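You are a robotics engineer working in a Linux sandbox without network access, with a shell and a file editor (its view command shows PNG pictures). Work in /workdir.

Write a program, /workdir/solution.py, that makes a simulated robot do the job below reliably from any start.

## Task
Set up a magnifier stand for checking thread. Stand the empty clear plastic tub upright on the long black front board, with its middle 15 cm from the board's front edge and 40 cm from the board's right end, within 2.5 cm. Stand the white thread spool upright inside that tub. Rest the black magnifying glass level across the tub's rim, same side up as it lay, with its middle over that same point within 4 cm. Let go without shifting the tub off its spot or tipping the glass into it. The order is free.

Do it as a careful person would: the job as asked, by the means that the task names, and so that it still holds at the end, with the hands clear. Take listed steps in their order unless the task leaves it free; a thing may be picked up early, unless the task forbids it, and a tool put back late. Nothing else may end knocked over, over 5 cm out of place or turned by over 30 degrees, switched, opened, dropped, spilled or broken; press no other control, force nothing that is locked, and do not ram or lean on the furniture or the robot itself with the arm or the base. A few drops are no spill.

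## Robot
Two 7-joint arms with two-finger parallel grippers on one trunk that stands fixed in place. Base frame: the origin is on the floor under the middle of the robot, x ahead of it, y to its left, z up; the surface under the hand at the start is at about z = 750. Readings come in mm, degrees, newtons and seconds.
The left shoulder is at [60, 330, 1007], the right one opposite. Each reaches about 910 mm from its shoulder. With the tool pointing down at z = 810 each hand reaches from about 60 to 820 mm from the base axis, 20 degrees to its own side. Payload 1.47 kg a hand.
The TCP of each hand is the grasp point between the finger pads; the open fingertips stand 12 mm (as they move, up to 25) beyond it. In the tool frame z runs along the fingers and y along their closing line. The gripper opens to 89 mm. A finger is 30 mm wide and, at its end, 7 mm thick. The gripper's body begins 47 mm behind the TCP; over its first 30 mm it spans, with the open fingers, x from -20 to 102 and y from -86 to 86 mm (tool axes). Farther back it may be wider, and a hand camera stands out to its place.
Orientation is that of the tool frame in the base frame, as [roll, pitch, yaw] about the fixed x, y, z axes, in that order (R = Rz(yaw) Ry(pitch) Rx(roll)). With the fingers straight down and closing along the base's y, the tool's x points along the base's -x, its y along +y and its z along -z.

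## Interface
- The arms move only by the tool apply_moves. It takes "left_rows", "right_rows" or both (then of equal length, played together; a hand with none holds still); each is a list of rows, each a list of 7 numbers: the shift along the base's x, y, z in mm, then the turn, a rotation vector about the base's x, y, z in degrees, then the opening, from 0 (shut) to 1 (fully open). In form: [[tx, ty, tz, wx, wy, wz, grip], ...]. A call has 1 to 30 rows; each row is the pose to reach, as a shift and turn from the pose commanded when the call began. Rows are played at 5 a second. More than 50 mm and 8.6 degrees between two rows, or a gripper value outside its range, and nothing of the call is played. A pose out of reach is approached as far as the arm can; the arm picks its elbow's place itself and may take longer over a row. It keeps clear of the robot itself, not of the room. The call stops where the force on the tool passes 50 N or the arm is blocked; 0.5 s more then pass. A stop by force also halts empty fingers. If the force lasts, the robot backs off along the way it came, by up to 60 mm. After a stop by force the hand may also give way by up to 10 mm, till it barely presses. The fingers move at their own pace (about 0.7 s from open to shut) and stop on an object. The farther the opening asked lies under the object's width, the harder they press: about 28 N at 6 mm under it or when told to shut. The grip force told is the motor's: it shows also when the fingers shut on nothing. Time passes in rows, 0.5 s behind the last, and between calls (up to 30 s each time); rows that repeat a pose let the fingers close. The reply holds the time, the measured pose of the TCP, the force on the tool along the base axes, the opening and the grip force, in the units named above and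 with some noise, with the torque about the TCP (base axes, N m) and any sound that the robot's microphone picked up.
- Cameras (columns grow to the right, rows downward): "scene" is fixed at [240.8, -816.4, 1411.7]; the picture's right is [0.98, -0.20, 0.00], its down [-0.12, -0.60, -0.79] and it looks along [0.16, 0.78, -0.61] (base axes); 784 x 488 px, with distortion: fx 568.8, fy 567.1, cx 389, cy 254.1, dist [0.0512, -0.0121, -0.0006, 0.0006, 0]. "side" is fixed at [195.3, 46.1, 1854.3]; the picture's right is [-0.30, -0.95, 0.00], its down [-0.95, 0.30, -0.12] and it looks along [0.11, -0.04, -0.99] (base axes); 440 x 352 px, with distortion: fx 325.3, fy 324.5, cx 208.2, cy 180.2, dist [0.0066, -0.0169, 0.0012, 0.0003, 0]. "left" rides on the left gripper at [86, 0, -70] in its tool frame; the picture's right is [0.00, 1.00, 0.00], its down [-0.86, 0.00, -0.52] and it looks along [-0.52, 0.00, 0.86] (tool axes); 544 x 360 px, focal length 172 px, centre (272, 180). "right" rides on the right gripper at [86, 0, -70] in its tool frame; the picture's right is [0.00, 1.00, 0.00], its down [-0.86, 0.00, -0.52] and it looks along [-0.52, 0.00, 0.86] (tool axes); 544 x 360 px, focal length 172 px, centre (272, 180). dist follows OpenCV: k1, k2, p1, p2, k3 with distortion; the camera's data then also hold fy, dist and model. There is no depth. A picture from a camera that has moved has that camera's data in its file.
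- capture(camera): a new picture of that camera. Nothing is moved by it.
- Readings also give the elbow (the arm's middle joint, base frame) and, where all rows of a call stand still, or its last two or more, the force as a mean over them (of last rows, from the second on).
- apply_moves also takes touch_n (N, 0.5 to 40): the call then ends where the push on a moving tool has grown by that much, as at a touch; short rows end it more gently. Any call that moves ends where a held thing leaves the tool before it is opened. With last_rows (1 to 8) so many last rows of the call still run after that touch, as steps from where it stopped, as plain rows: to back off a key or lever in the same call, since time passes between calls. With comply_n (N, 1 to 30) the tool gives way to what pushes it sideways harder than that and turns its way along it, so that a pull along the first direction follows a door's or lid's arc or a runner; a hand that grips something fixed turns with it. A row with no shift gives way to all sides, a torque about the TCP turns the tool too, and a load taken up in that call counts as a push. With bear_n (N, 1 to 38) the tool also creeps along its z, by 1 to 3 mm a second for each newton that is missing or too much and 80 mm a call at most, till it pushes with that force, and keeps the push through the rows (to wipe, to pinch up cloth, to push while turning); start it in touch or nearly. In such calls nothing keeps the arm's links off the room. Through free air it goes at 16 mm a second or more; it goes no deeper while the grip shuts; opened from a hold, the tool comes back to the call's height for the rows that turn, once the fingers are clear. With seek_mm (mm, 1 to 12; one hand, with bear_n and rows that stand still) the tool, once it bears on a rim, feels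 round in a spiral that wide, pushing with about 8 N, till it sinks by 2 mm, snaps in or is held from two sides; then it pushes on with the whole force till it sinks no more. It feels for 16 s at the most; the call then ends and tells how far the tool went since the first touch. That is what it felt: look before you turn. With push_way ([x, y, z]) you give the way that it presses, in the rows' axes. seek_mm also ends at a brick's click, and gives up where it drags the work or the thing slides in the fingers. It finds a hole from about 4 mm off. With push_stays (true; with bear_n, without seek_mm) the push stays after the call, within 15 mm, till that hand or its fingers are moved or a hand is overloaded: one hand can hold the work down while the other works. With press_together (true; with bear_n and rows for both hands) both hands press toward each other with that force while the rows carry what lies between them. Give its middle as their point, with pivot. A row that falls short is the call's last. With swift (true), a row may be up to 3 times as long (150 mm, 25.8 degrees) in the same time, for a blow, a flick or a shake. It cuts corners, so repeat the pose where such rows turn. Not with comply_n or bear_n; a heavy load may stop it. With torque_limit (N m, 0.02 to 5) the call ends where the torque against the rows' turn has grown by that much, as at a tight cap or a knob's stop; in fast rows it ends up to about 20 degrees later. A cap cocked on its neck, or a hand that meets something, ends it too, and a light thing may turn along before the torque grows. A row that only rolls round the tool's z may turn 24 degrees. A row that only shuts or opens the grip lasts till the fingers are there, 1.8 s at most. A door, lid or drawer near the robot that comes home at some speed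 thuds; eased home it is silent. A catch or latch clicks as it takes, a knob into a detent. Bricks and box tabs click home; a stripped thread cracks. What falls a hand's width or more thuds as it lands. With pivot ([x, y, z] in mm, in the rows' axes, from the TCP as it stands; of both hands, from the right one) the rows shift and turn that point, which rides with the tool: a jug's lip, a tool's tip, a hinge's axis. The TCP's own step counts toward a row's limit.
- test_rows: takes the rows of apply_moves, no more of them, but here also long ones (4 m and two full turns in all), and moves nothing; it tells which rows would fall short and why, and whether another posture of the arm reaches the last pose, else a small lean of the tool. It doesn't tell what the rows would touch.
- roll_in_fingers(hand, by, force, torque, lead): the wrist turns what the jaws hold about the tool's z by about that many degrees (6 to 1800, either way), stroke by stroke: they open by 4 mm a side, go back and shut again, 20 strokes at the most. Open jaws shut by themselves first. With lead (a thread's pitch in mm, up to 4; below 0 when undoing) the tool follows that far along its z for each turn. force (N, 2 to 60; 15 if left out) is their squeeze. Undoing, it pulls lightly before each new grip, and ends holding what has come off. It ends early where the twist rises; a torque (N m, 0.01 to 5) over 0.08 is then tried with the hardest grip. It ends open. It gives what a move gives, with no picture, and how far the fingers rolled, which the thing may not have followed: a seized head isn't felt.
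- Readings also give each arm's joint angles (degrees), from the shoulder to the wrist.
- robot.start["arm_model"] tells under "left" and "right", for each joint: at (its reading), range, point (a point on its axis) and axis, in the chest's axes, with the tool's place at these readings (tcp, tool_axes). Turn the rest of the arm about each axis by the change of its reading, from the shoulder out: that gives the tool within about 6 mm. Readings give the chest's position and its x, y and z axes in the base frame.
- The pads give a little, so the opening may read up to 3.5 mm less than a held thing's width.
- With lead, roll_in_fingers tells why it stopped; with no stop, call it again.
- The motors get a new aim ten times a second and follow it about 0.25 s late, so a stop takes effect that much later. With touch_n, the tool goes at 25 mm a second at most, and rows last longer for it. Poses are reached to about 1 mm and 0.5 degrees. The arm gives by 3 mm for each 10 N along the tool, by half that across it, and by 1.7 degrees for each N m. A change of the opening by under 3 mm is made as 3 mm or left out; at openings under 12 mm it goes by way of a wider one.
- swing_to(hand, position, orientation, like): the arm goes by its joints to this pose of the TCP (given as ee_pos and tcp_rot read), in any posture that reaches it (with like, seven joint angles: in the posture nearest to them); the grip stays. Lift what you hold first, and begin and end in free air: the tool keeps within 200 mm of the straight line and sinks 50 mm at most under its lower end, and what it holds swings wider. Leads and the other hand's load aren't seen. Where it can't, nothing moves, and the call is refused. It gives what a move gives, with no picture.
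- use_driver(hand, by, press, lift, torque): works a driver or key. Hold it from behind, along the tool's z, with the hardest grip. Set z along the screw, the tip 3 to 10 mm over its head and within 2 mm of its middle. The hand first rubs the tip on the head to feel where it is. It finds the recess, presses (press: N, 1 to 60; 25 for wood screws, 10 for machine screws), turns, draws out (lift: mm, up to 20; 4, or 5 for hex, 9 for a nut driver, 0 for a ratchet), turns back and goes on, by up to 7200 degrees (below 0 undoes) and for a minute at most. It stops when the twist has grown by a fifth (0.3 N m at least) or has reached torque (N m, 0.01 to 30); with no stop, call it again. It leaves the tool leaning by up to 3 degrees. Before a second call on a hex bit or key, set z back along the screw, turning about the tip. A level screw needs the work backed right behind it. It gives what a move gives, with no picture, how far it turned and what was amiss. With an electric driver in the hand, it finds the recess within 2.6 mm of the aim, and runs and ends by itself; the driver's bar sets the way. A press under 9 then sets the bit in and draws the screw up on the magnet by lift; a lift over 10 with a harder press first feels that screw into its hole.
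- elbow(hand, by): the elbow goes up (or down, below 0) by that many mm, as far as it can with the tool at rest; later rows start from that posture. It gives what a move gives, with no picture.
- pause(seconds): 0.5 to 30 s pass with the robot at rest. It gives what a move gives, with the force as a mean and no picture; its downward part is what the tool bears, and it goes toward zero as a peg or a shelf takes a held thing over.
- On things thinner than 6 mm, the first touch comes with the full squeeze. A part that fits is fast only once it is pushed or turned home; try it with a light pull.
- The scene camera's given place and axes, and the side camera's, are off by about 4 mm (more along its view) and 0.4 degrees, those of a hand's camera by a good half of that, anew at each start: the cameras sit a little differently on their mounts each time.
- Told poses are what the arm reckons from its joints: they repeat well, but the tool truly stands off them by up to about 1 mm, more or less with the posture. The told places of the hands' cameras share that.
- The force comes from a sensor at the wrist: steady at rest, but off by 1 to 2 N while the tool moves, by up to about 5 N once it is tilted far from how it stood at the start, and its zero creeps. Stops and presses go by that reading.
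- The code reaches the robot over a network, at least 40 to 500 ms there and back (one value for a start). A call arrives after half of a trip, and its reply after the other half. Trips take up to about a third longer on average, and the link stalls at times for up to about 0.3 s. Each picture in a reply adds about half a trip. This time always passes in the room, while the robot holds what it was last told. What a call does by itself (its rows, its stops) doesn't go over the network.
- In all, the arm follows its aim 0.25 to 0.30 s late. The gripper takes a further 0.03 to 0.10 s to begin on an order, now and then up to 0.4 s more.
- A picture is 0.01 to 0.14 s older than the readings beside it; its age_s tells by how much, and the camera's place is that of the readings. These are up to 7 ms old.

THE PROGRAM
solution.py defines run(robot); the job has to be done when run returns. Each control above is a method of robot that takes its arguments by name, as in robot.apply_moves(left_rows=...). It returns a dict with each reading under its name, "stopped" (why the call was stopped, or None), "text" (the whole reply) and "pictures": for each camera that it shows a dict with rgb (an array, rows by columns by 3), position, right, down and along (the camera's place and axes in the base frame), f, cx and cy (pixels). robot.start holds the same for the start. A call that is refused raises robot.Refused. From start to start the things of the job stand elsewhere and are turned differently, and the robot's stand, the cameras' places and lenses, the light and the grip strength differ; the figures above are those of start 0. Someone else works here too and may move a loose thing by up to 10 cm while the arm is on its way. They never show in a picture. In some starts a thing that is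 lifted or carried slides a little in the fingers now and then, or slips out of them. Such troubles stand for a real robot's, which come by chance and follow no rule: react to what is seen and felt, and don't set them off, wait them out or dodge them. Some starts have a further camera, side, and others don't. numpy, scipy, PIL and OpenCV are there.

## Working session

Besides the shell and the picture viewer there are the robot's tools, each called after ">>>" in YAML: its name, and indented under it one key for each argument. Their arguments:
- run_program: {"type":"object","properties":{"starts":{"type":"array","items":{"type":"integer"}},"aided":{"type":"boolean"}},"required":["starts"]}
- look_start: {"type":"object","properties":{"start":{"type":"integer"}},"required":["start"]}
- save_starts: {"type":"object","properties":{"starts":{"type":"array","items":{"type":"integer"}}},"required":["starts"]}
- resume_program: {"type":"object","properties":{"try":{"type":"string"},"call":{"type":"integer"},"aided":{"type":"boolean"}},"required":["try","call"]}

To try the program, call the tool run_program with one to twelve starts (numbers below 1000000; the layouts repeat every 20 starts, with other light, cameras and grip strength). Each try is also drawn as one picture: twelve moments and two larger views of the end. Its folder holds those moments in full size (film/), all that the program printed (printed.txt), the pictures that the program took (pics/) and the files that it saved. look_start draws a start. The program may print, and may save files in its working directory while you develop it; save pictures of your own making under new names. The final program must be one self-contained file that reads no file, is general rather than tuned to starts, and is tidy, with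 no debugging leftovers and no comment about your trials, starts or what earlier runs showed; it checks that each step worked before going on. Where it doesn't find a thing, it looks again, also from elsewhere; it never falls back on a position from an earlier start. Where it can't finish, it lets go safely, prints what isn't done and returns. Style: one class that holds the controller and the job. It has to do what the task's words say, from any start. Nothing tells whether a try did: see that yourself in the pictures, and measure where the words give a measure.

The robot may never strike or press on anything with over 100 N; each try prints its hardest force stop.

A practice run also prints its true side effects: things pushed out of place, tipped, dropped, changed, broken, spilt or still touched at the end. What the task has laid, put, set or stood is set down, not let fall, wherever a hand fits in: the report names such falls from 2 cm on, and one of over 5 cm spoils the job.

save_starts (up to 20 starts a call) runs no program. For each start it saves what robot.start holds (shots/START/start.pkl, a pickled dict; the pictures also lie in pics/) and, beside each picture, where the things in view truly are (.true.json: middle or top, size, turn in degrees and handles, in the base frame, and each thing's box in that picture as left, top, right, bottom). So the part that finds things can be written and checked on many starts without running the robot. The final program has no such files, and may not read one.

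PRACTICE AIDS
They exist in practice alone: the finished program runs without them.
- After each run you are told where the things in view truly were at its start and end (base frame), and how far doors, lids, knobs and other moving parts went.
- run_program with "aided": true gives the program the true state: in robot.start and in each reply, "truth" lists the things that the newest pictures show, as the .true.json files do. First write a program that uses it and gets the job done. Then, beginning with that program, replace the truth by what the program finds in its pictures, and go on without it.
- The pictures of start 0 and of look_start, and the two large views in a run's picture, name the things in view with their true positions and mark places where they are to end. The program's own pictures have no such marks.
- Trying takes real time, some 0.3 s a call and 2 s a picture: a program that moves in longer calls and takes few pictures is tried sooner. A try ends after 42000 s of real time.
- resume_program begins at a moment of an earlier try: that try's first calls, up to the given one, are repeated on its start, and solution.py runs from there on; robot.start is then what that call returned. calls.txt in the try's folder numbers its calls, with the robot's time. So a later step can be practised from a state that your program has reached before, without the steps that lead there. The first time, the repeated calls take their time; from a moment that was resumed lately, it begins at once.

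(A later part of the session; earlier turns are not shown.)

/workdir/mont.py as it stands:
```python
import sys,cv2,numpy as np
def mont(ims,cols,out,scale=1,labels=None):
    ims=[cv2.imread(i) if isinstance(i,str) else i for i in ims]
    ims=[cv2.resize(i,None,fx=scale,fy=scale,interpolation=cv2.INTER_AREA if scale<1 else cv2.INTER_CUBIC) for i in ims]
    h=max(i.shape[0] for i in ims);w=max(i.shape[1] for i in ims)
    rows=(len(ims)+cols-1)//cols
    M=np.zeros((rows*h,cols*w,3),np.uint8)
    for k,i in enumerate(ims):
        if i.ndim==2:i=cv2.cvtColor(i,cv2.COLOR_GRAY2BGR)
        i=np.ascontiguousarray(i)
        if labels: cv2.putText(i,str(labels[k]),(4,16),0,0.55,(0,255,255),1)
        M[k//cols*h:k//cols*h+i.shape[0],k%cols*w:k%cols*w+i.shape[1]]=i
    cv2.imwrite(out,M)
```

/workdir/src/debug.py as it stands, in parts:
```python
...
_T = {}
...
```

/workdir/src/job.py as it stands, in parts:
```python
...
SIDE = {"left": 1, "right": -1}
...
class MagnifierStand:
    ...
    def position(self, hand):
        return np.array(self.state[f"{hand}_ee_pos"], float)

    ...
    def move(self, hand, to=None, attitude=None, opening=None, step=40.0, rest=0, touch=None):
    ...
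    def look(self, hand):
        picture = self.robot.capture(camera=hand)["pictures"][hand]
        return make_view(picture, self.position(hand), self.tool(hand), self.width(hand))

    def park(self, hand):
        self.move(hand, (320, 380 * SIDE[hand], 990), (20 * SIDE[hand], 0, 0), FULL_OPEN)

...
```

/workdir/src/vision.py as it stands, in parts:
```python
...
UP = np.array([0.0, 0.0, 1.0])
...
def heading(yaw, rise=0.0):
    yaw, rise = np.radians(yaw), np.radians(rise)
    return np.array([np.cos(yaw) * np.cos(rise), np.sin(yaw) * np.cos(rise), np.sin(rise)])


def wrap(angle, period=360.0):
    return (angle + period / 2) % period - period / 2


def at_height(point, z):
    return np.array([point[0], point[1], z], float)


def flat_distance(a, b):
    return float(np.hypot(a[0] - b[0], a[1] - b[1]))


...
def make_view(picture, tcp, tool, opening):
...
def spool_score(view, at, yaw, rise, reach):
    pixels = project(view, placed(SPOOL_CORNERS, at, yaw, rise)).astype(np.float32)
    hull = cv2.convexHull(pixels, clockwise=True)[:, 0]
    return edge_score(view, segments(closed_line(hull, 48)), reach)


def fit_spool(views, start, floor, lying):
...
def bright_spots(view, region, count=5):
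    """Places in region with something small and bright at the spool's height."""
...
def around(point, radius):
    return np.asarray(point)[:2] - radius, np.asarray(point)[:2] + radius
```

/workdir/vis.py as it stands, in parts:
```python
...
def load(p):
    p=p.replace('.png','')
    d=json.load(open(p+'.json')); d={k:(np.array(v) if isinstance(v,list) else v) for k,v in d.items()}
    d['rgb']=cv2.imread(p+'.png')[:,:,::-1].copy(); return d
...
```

View /workdir/v/a.png

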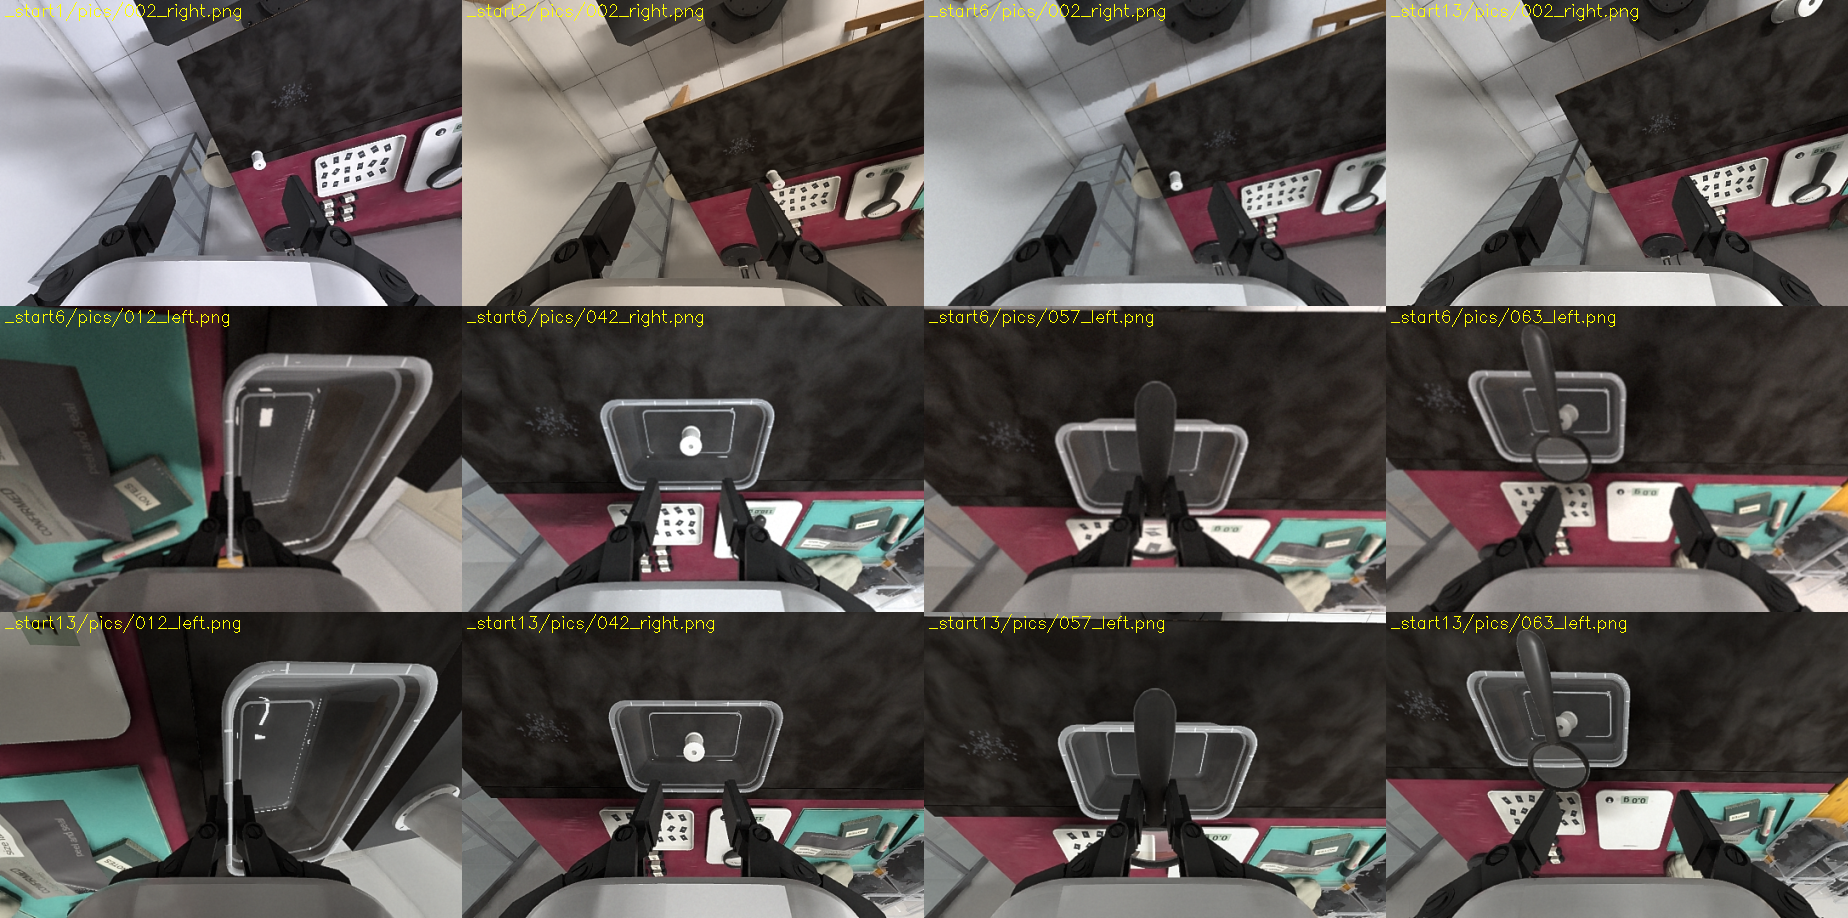

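```bash
cd /workdir; sed -n 14,32p runs/006_start13/printed.txt; python3 -c "
import sys,pickle; sys.path.insert(0,'src')
from vision import *
V=pickle.load(open('runs/006_start13/views.pkl','rb'))
p,a,T=V[-6]; v=make_view(p,*a); print(T)
for s in bright_spots(v,around((397,-87),80)): print(s,fit_spool([v],s,754,False))
print(spool_score(v,np.array(T['spool'][0]),0,90,1.2))
from mont import *; import glob
f=sorted(glob.glob('runs/006_start13/pics/*.png'))
mont(f[6:10],4,'v/a.png',0.85)
"
```

```text
    FIND tub [423.8 178.8 817.2] yaw 0.0 rise 0 score 0.78 err [ 1.8 -2.2  3.2]
7 L 10.6 [487.1, 179.2, 853.0] [169.1, 0.1, -90.0] F [0.1, -0.1, -0.1] w 45.2 J [51, 16, -34, 119, 14, 60, -82]  
8 L 12.9 [479.3, 178.9, 813.7] [169.2, 0.1, -90.0] F [0.0, 0.0, 0.0] w 45.2 J [50, 19, -32, 122, 16, 54, -83]  
9 L 14.6 [479.3, 179.2, 813.6] [169.7, 0.0, -90.0] F [0.0, 0.2, 0.3] w 4.3 J [50, 18, -32, 123, 16, 53, -83]  
        true tub [424.0, 181.0, 783.0] 0.0 1
10 capture left
    FIND tub [422.4 179.4 814.8] yaw -0.2 rise 0 score 0.59 err [-1.6 -1.6  0.8]
11 L 16.5 [480.3, 178.9, 831.9] [169.1, 0.1, -90.0] F [0.1, 0.3, -0.3] w 4.3 J [50, 16, -33, 121, 14, 56, -82]  
        true tub [425.0, 181.0, 802.0] 0.0 1
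12 L 20.0 [452.3, -87.2, 832.3] [169.3, -0.2, -90.0] F [0.1, 0.0, 0.0] w 4.9 J [62, 36, -22, 92, 22, 65, -59]  
        true tub [393.0, -69.0, 783.0] 0.0 0
13 capture left
    FIND tub none
14 L 21.6 [452.3, -87.1, 832.1] [169.3, -0.2, -90.0] F [0.3, 0.0, -0.2] w 4.9 J [62, 36, -22, 92, 22, 65, -59] stopped in row 3 (left hand): TOUCH 
        true tub [393.0, -69.0, 784.0] 0.0 1
15 L 23.3 [452.4, -87.2, 832.1] [169.3, -0.2, -90.0] F [0.2, 0.2, 0.1] w 40.0 J [62, 36, -22, 92, 22, 65, -59]  
        true tub [393.0, -69.0, 783.0] 0.0 0
16 L 25.0 [466.7, -86.4, 910.8] [169.3, 0.1, -89.5] F [-0.1, 0.0, -0.2] w 40.0 J [59, 33, -22, 82, 19, 76, -56]  
17 capture left
{'tub': ([393.0, -69.0, 783.0], 0.0, 0), 'board': ([250.0, -490.0, 750.0], -90.0, None), 'spool': ([399.0, -70.0, 775.0], -80.0, 0), 'glass': ([670.0, 50.0, 772.0], 0.0, 0)}
[407. -71. 770.] Fix(at=array([410.7076828 , -70.84935608, 775.5       ]), yaw=0.0, rise=90.0, score=0.40646711985270184)
[ 475. -167.  770.] Fix(at=array([ 487.7362709 , -174.48471527,  775.5       ]), yaw=0.0, rise=90.0, score=0.12558622658252716)
[ 345. -167.  770.] Fix(at=array([ 349.78367367, -156.24436779,  775.5       ]), yaw=0.0, rise=90.0, score=0.3524934450785319)
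[341. -13. 770.] Fix(at=array([341.41386719,  -9.85634766, 775.5       ]), yaw=0.0, rise=90.0, score=0.1508889695008596)
[ 341. -107.  770.] Fix(at=array([ 337.45852051, -100.76986084,  775.5       ]), yaw=0.0, rise=90.0, score=0.1532950003941854)
0.41705071926116943
```

View /workdir/v/a.png

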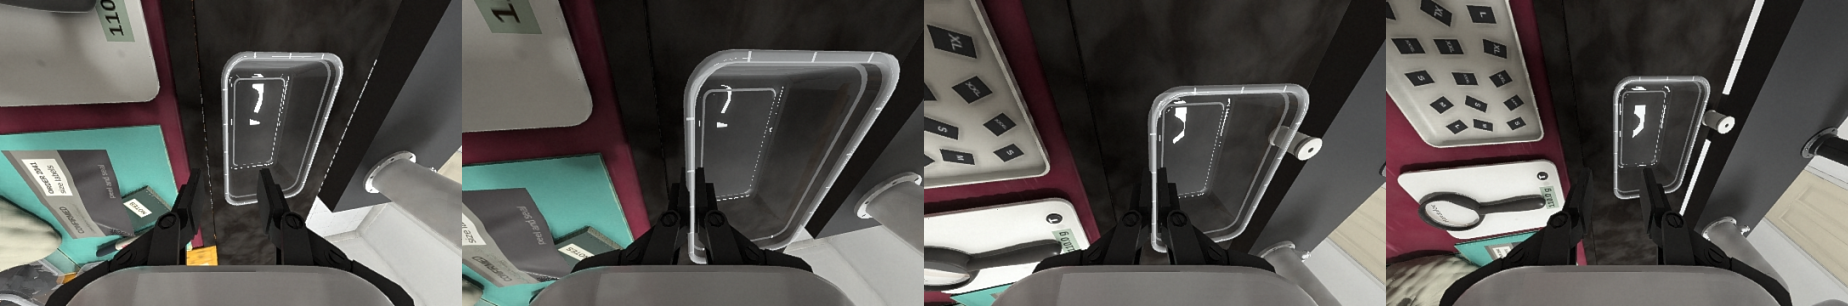

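```bash
cd /workdir; cat > src/collect.py <<'E'

def _collect(self):
    rng=np.random.default_rng(int(abs(self.state['left_ee_pos'][0]*1000)))
    A=np.array
    def T(n): return A(_T[n][0],float)
    b=T('board')
    self.move('right',(290,-300,1000),(0,0,0)); self.look('right')
    def views(h,n,z):
        self.move(h,at_height(self.position(h),z+30),opening=89); self.look(h)
        p=T(n); y=wrap(_T[n][1],180) if n=='glass' else 0
        y=max(y,-10)
        self.move(h,at_height(p+(30,rng.uniform(-60,60),0),z+70),(SIDE[h]*10,0,0)); self.look(h)
        self.move(h,at_height(p+(80,0,0),z+20),(SIDE[h]*10,0,0)); self.look(h)
        self.move(h,at_height(p-14*heading(y)*(n=='glass'),z),(y,0,0)); self.look(h)
    def grab_glass():
        p=T('glass'); y=wrap(_T['glass'][1],180); at=p-14*heading(_T['glass'][1])+17*UP
        self.move('left',at+60*UP,(y,0,0),46); self.look('left'); p=T('glass'); y=wrap(_T['glass'][1],180); at=p-14*heading(_T['glass'][1])+17*UP
        self.move('left',at+25*UP,(y,0,0)); self.move('left',at,(y,0,0),step=4,touch=3); self.look('left')
        if flat_distance(p,T('glass'))>5:
            self.move('left',at+80*UP); return grab_glass()
        self.move('left',opening=0,rest=2); return at
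    def grab_spool():
        p=T('spool'); self.move('right',at_height(p,870),(-10,0,0),70); self.look('right'); p=T('spool')
        self.move('right',at_height(p,825)); self.move('right',at_height(p,p[2]+15),step=5,touch=3); self.look('right')
        if flat_distance(p,T('spool'))>5:
            self.move('right',at_height(p,870)); return grab_spool()
        self.move('right',opening=15,rest=2); return p
    # spool: tipped over on the board, then let fall in the tub
    p=grab_spool(); q=b+(120,250,0)
    self.move('right',at_height(p,805)); self.move('right',at_height(q,805),(-40,0,0),step=20); self.look('right')
    self.move('right',at_height(q,872),step=20); self.move('right',opening=60,rest=8)
    views('right','spool',860); self.park('right')
    # glass
    self.move('left',at_height(T('glass')-(100,0,0),930),(0,0,0)); self.look('left')
    at=grab_glass(); self.move('left',at+15*UP); self.move('left',at+(-rng.uniform(70,130),15,15),(rng.uniform(0,25),0,0),step=20); self.move('left',opening=50,rest=3); views('left','glass',860)
    at=grab_glass(); self.move('left',at+25*UP); q=b+(140,380,0)
    self.move('left',at_height(at,860)); self.move('left',at_height(q,860),(rng.uniform(0,60),0,0),step=20); self.move('left',opening=50,rest=5); views('left','glass',860)
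    at=grab_glass(); self.move('left',at_height(at,865),step=15); self.move('left',at_height(T('tub')+(-14,rng.uniform(-50,20),0),858),(rng.uniform(0,25),0,0),step=20); self.move('left',opening=50,rest=3); views('left','glass',900)
    at=grab_glass(); self.move('left',at_height(at,865),step=15); self.move('left',at_height(T('tub')+(-68,0,0),858),(8,0,0),step=20); self.move('left',opening=50,rest=5); views('left','glass',910)
MagnifierStand.run=_collect
E
cat src/vision.py src/job.py src/debug.py src/collect.py > solution.py; python3 -c "import solution"
cat >> solution.py <<'E'
_run2=run
def run(robot):
    import contextlib
    with open('log.txt','w') as f, contextlib.redirect_stdout(f): _run2(robot)
E
```

```text
(no output)
```

>>> run_program:
  starts: [3,4,25,7,10]
  aided: true

```text
start 3: the program ran to its end; ended at 135 s after 99 calls; force stops 0; side effects: thread spool tipped; thread spool was dropped, not set down; thread spool was let fall 9 cm into its place; picture: runs/007_start3/film.png
truly, at the start (base frame, mm): weighing tub middle [408.0, 364.0, 783.0], turned 0.0 degrees; dark front board top [375.0, 355.0, 750.0], turned -90.0 degrees; thread spool middle [355.0, -272.0, 771.0], turned 53.0 degrees; empty tub top [408.0, 364.0, 754.0], turned 0.0 degrees; magnifying glass middle [670.0, 50.0, 772.0], turned 0.0 degrees; kitchen scale tare button middle [569.0, -5.0, 764.0], slid to -0.0 (shut 0.0, open 2.0); kitchen scale middle [655.0, 50.0, 754.0], turned -90.0 degrees; notebook middle [635.0, 323.0, 754.0], turned -158.0 degrees; tape roll middle [720.0, 95.0, 1327.0], turned -71.0 degrees; tape roll middle [720.0, 210.0, 1327.0], turned -94.0 degrees; size label middle [587.0, -95.0, 749.0], turned 19.0 degrees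; plastic mailer middle [697.0, 287.0, 753.0], its own corners [[651.0, 386.0, 761.0], [634.0, 198.0, 750.0], [744.0, 188.0, 750.0], [760.0, 377.0, 750.0]], 100% lying open; size label middle [581.0, -185.0, 749.0], turned -16.0 degrees; size label middle [581.0, -124.0, 749.0], turned 26.0 degrees; size label middle [586.0, -154.0, 749.0], turned 21.0 degrees; size label middle [582.0, -215.0, 749.0], turned 0.0 degrees
truly, at the end (base frame, mm): weighing tub middle [412.0, 364.0, 783.0], turned 0.0 degrees; dark front board top [375.0, 355.0, 750.0], turned -90.0 degrees; thread spool middle [408.0, -295.0, 764.0], turned 35.0 degrees; empty tub top [412.0, 364.0, 754.0], turned 0.0 degrees; magnifying glass middle [377.0, 360.0, 813.0], turned 12.0 degrees; notebook middle [635.0, 323.0, 754.0], turned -158.0 degrees; pen middle [637.0, 430.0, 753.0], turned 14.0 degrees; marker middle [656.0, 395.0, 759.0], turned -70.0 degrees; ledger middle [676.0, 334.0, 747.0], turned -90.0 degrees; plastic mailer middle [697.0, 287.0, 753.0], its own corners [[651.0, 386.0, 761.0], [634.0, 198.0, 750.0], [744.0, 188.0, 750.0], [760.0, 377.0, 750.0]], 100% lying open; marker cap middle [710.0, 414.0, 759.0], turned -70.0 degrees; size label middle [588.0, -245.0, 749.0], turned 20.0 degrees; size label middle [582.0, -215.0, 749.0], turned 0.0 degrees; S and M label tub middle [711.0, 515.0, 790.0], turned -93.0 degrees; size label middle [581.0, -185.0, 749.0], turned -16.0 degrees; size label middle [627.0, -244.0, 749.0], turned -21.0 degrees
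truly, parts that move: kitchen scale tare button slides from 0 (shut) to 2 (open) mm: -0 at the start, -0 to -0 on the way, -0 at the end

start 4: the program ran to its end; ended at 142 s after 99 calls; force stops 0; side effects: thread spool tipped; thread spool was dropped, not set down; thread spool was let fall 9 cm into its place; picture: runs/007_start4/film.png
truly, at the start (base frame, mm): weighing tub middle [421.0, 316.0, 783.0], turned 0.0 degrees; dark front board top [375.0, 455.0, 750.0], turned -90.0 degrees; thread spool middle [299.0, -256.0, 771.0], turned 137.0 degrees; empty tub top [421.0, 316.0, 754.0], turned 0.0 degrees; magnifying glass middle [670.0, 150.0, 772.0], turned 0.0 degrees; kitchen scale tare button middle [569.0, 95.0, 764.0], slid to -0.0 (shut 0.0, open 2.0); tape roll middle [720.0, 195.0, 1327.0], turned -71.0 degrees; tape roll middle [720.0, 310.0, 1327.0], turned -94.0 degrees; size label middle [582.0, -115.0, 749.0], turned 0.0 degrees; size label middle [581.0, -85.0, 749.0], turned -16.0 degrees; size label middle [588.0, -145.0, 749.0], turned 20.0 degrees; size label middle [586.0, -54.0, 749.0], turned 21.0 degrees; tape roll middle [720.0, 80.0, 1327.0], turned -87.0 degrees; size label middle [581.0, -25.0, 749.0], turned 26.0 degrees; kitchen scale middle [655.0, 150.0, 754.0], turned -90.0 degrees; size label middle [622.0, -115.0, 749.0], turned -34.0 degrees
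truly, at the end (base frame, mm): weighing tub middle [428.0, 317.0, 783.0], turned -1.0 degrees; dark front board top [375.0, 455.0, 750.0], turned -90.0 degrees; thread spool middle [391.0, -117.0, 764.0], turned 138.0 degrees; empty tub top [428.0, 317.0, 754.0], turned -1.0 degrees; magnifying glass middle [393.0, 313.0, 813.0], turned 13.0 degrees; notebook middle [635.0, 423.0, 754.0], turned -158.0 degrees; kitchen scale tare button middle [569.0, 95.0, 764.0], slid to -0.0 (shut 0.0, open 2.0); kitchen scale middle [655.0, 150.0, 754.0], turned -90.0 degrees; marker middle [656.0, 495.0, 759.0], turned -70.0 degrees; ledger middle [677.0, 434.0, 747.0], turned -90.0 degrees; plastic mailer middle [698.0, 387.0, 753.0], its own corners [[651.0, 486.0, 761.0], [634.0, 298.0, 750.0], [744.0, 288.0, 750.0], [760.0, 477.0, 750.0]], 100% lying open; pen middle [637.0, 530.0, 753.0], turned 14.0 degrees; size label middle [587.0, 5.0, 749.0], turned 19.0 degrees; marker cap middle [710.0, 514.0, 759.0], turned -70.0 degrees; size label middle [581.0, -25.0, 749.0], turned 26.0 degrees; size label middle [630.0, 5.0, 749.0], turned -20.0 degrees
truly, parts that move: kitchen scale tare button slides from 0 (shut) to 2 (open) mm: -0 at the start, -0 to -0 on the way, -0 at the end

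start 25: the program ran to its end; ended at 111 s after 93 calls; force stops 0; side effects: none; picture: runs/007_start25/film.png
truly, at the start (base frame, mm): weighing tub middle [447.0, 467.0, 783.0], turned 0.0 degrees; dark front board top [425.0, 455.0, 750.0], turned -90.0 degrees; thread spool middle [547.0, -162.0, 771.0], turned -179.0 degrees; empty tub top [447.0, 467.0, 754.0], turned 0.0 degrees; magnifying glass middle [720.0, 150.0, 772.0], turned 0.0 degrees; notebook middle [685.0, 423.0, 754.0], turned -158.0 degrees; kitchen scale tare button middle [619.0, 95.0, 764.0], slid to -0.0 (shut 0.0, open 2.0); kitchen scale middle [705.0, 150.0, 754.0], turned -90.0 degrees; marker middle [706.0, 495.0, 759.0], turned -70.0 degrees; plastic mailer middle [748.0, 387.0, 753.0], its own corners [[701.0, 486.0, 761.0], [684.0, 298.0, 750.0], [794.0, 288.0, 750.0], [810.0, 477.0, 750.0]], 100% lying open; size label middle [631.0, -85.0, 749.0], turned -16.0 degrees; ledger middle [727.0, 434.0, 747.0], turned -90.0 degrees; size label middle [632.0, -115.0, 749.0], turned 0.0 degrees; size label middle [631.0, -25.0, 749.0], turned 26.0 degrees; size label middle [636.0, -54.0, 749.0], turned 21.0 degrees; size label middle [638.0, -145.0, 749.0], turned 20.0 degrees
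truly, at the end (base frame, mm): weighing tub middle [448.0, 466.0, 783.0], turned -1.0 degrees; dark front board top [425.0, 455.0, 750.0], turned -90.0 degrees; thread spool middle [451.0, -157.0, 771.0], turned 167.0 degrees; empty tub top [448.0, 466.0, 754.0], turned -1.0 degrees; magnifying glass middle [413.0, 467.0, 813.0], turned 12.0 degrees; notebook middle [685.0, 423.0, 754.0], turned -158.0 degrees; pen middle [687.0, 530.0, 753.0], turned 14.0 degrees; marker middle [706.0, 495.0, 759.0], turned -70.0 degrees; ledger middle [727.0, 434.0, 747.0], turned -90.0 degrees; plastic mailer middle [748.0, 387.0, 753.0], its own corners [[701.0, 486.0, 761.0], [684.0, 298.0, 750.0], [794.0, 288.0, 750.0], [810.0, 477.0, 750.0]], 100% lying open; marker cap middle [760.0, 514.0, 759.0], turned -70.0 degrees; S and M label tub middle [762.0, 615.0, 790.0], turned -93.0 degrees
truly, parts that move: kitchen scale tare button slides from 0 (shut) to 2 (open) mm: -0 at the start, -0 to -0 on the way, -0 at the end

start 7: the program ran to its end; ended at 111 s after 99 calls; force stops 0; side effects: thread spool was dropped, not set down; thread spool was let fall 8 cm into its place; picture: runs/007_start7/film.png
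truly, at the start (base frame, mm): weighing tub middle [406.0, 339.0, 783.0], turned 0.0 degrees; dark front board top [375.0, 455.0, 750.0], turned -90.0 degrees; thread spool middle [470.0, -206.0, 771.0], turned -121.0 degrees; empty tub top [406.0, 339.0, 754.0], turned 0.0 degrees; magnifying glass middle [670.0, 150.0, 772.0], turned 0.0 degrees; size label middle [582.0, -115.0, 749.0], turned 0.0 degrees; size label middle [588.0, -145.0, 749.0], turned 20.0 degrees; size label middle [581.0, -85.0, 749.0], turned -16.0 degrees; size label middle [586.0, -54.0, 749.0], turned 21.0 degrees; size label middle [622.0, -115.0, 749.0], turned -34.0 degrees; size label middle [627.0, -145.0, 749.0], turned -21.0 degrees; size label middle [581.0, -25.0, 749.0], turned 26.0 degrees; size label middle [626.0, -86.0, 749.0], turned 1.0 degrees; sorting tray middle [625.0, -70.0, 753.0], turned -90.0 degrees; size label middle [625.0, -54.0, 749.0], turned -2.0 degrees; size label middle [587.0, 5.0, 749.0], turned 19.0 degrees
truly, at the end (base frame, mm): weighing tub middle [402.0, 343.0, 783.0], turned 2.0 degrees; dark front board top [375.0, 455.0, 750.0], turned -90.0 degrees; thread spool middle [370.0, -139.0, 771.0], turned -153.0 degrees; empty tub top [402.0, 343.0, 754.0], turned 2.0 degrees; magnifying glass middle [367.0, 336.0, 813.0], turned 15.0 degrees; notebook middle [635.0, 423.0, 754.0], turned -158.0 degrees; kitchen scale tare button middle [569.0, 95.0, 764.0], slid to -0.0 (shut 0.0, open 2.0); marker middle [656.0, 495.0, 759.0], turned -70.0 degrees; pen middle [637.0, 530.0, 753.0], turned 14.0 degrees; ledger middle [677.0, 434.0, 747.0], turned -90.0 degrees; plastic mailer middle [698.0, 387.0, 753.0], its own corners [[651.0, 486.0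, 761.0], [634.0, 298.0, 750.0], [744.0, 288.0, 750.0], [760.0, 477.0, 750.0]], 100% lying open; kitchen scale middle [655.0, 150.0, 754.0], turned -90.0 degrees; marker cap middle [710.0, 514.0, 759.0], turned -70.0 degrees; size label middle [588.0, -145.0, 749.0], turned 20.0 degrees; size label middle [587.0, 5.0, 749.0], turned 19.0 degrees; size label middle [582.0, -115.0, 749.0], turned 0.0 degrees
truly, parts that move: kitchen scale tare button slides from 0 (shut) to 2 (open) mm: -0 at the start, -0 to -0 on the way, -0 at the end

start 10: the program ran to its end; ended at 94 s after 93 calls; force stops 0; side effects: thread spool tipped; thread spool was dropped, not set down; thread spool was let fall 9 cm into its place; picture: runs/007_start10/film.png
truly, at the start (base frame, mm): weighing tub middle [460.0, 256.0, 783.0], turned 0.0 degrees; dark front board top [425.0, 355.0, 750.0], turned -90.0 degrees; thread spool middle [494.0, -282.0, 771.0], turned -143.0 degrees; empty tub top [460.0, 256.0, 754.0], turned 0.0 degrees; magnifying glass middle [720.0, 50.0, 772.0], turned 0.0 degrees; kitchen scale tare button middle [619.0, -5.0, 764.0], slid to -0.0 (shut 0.0, open 2.0); size label middle [631.0, -185.0, 749.0], turned -16.0 degrees; size label middle [631.0, -125.0, 749.0], turned 26.0 degrees; size label middle [636.0, -154.0, 749.0], turned 21.0 degrees; size label middle [632.0, -215.0, 749.0], turned 0.0 degrees; size label middle [637.0, -95.0, 749.0], turned 19.0 degrees; size label middle [638.0, -245.0, 749.0], turned 20.0 degrees; kitchen scale middle [705.0, 50.0, 754.0], turned -90.0 degrees; size label middle [675.0, -154.0, 749.0], turned -2.0 degrees; sorting tray middle [675.0, -170.0, 753.0], turned -90.0 degrees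; size label middle [672.0, -215.0, 749.0], turned -34.0 degrees
truly, at the end (base frame, mm): weighing tub middle [457.0, 254.0, 783.0], turned -4.0 degrees; dark front board top [425.0, 355.0, 750.0], turned -90.0 degrees; thread spool middle [408.0, -251.0, 764.0], turned 136.0 degrees; empty tub top [457.0, 254.0, 754.0], turned -4.0 degrees; magnifying glass middle [423.0, 249.0, 812.0], turned 12.0 degrees; notebook middle [685.0, 323.0, 754.0], turned -158.0 degrees; marker middle [706.0, 395.0, 759.0], turned -70.0 degrees; kitchen scale tare button middle [619.0, -5.0, 764.0], slid to -0.0 (shut 0.0, open 2.0); pen middle [687.0, 430.0, 753.0], turned 14.0 degrees; ledger middle [727.0, 334.0, 747.0], turned -90.0 degrees; plastic mailer middle [748.0, 287.0, 753.0], its own corners [[701.0, 386.0, 761.0], [684.0, 198.0, 750.0], [794.0, 188.0, 750.0], [810.0, 377.0, 750.0]], 100% lying open; kitchen scale middle [705.0, 50.0, 754.0], turned -90.0 degrees; marker cap middle [760.0, 414.0, 759.0], turned -70.0 degrees; size label middle [638.0, -245.0, 749.0], turned 20.0 degrees; size label middle [632.0, -215.0, 749.0], turned 0.0 degrees; size label middle [631.0, -185.0, 749.0], turned -16.0 degrees
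truly, parts that move: kitchen scale tare button slides from 0 (shut) to 2 (open) mm: -0 at the start, -0 to -0 on the way, -0 at the end
```

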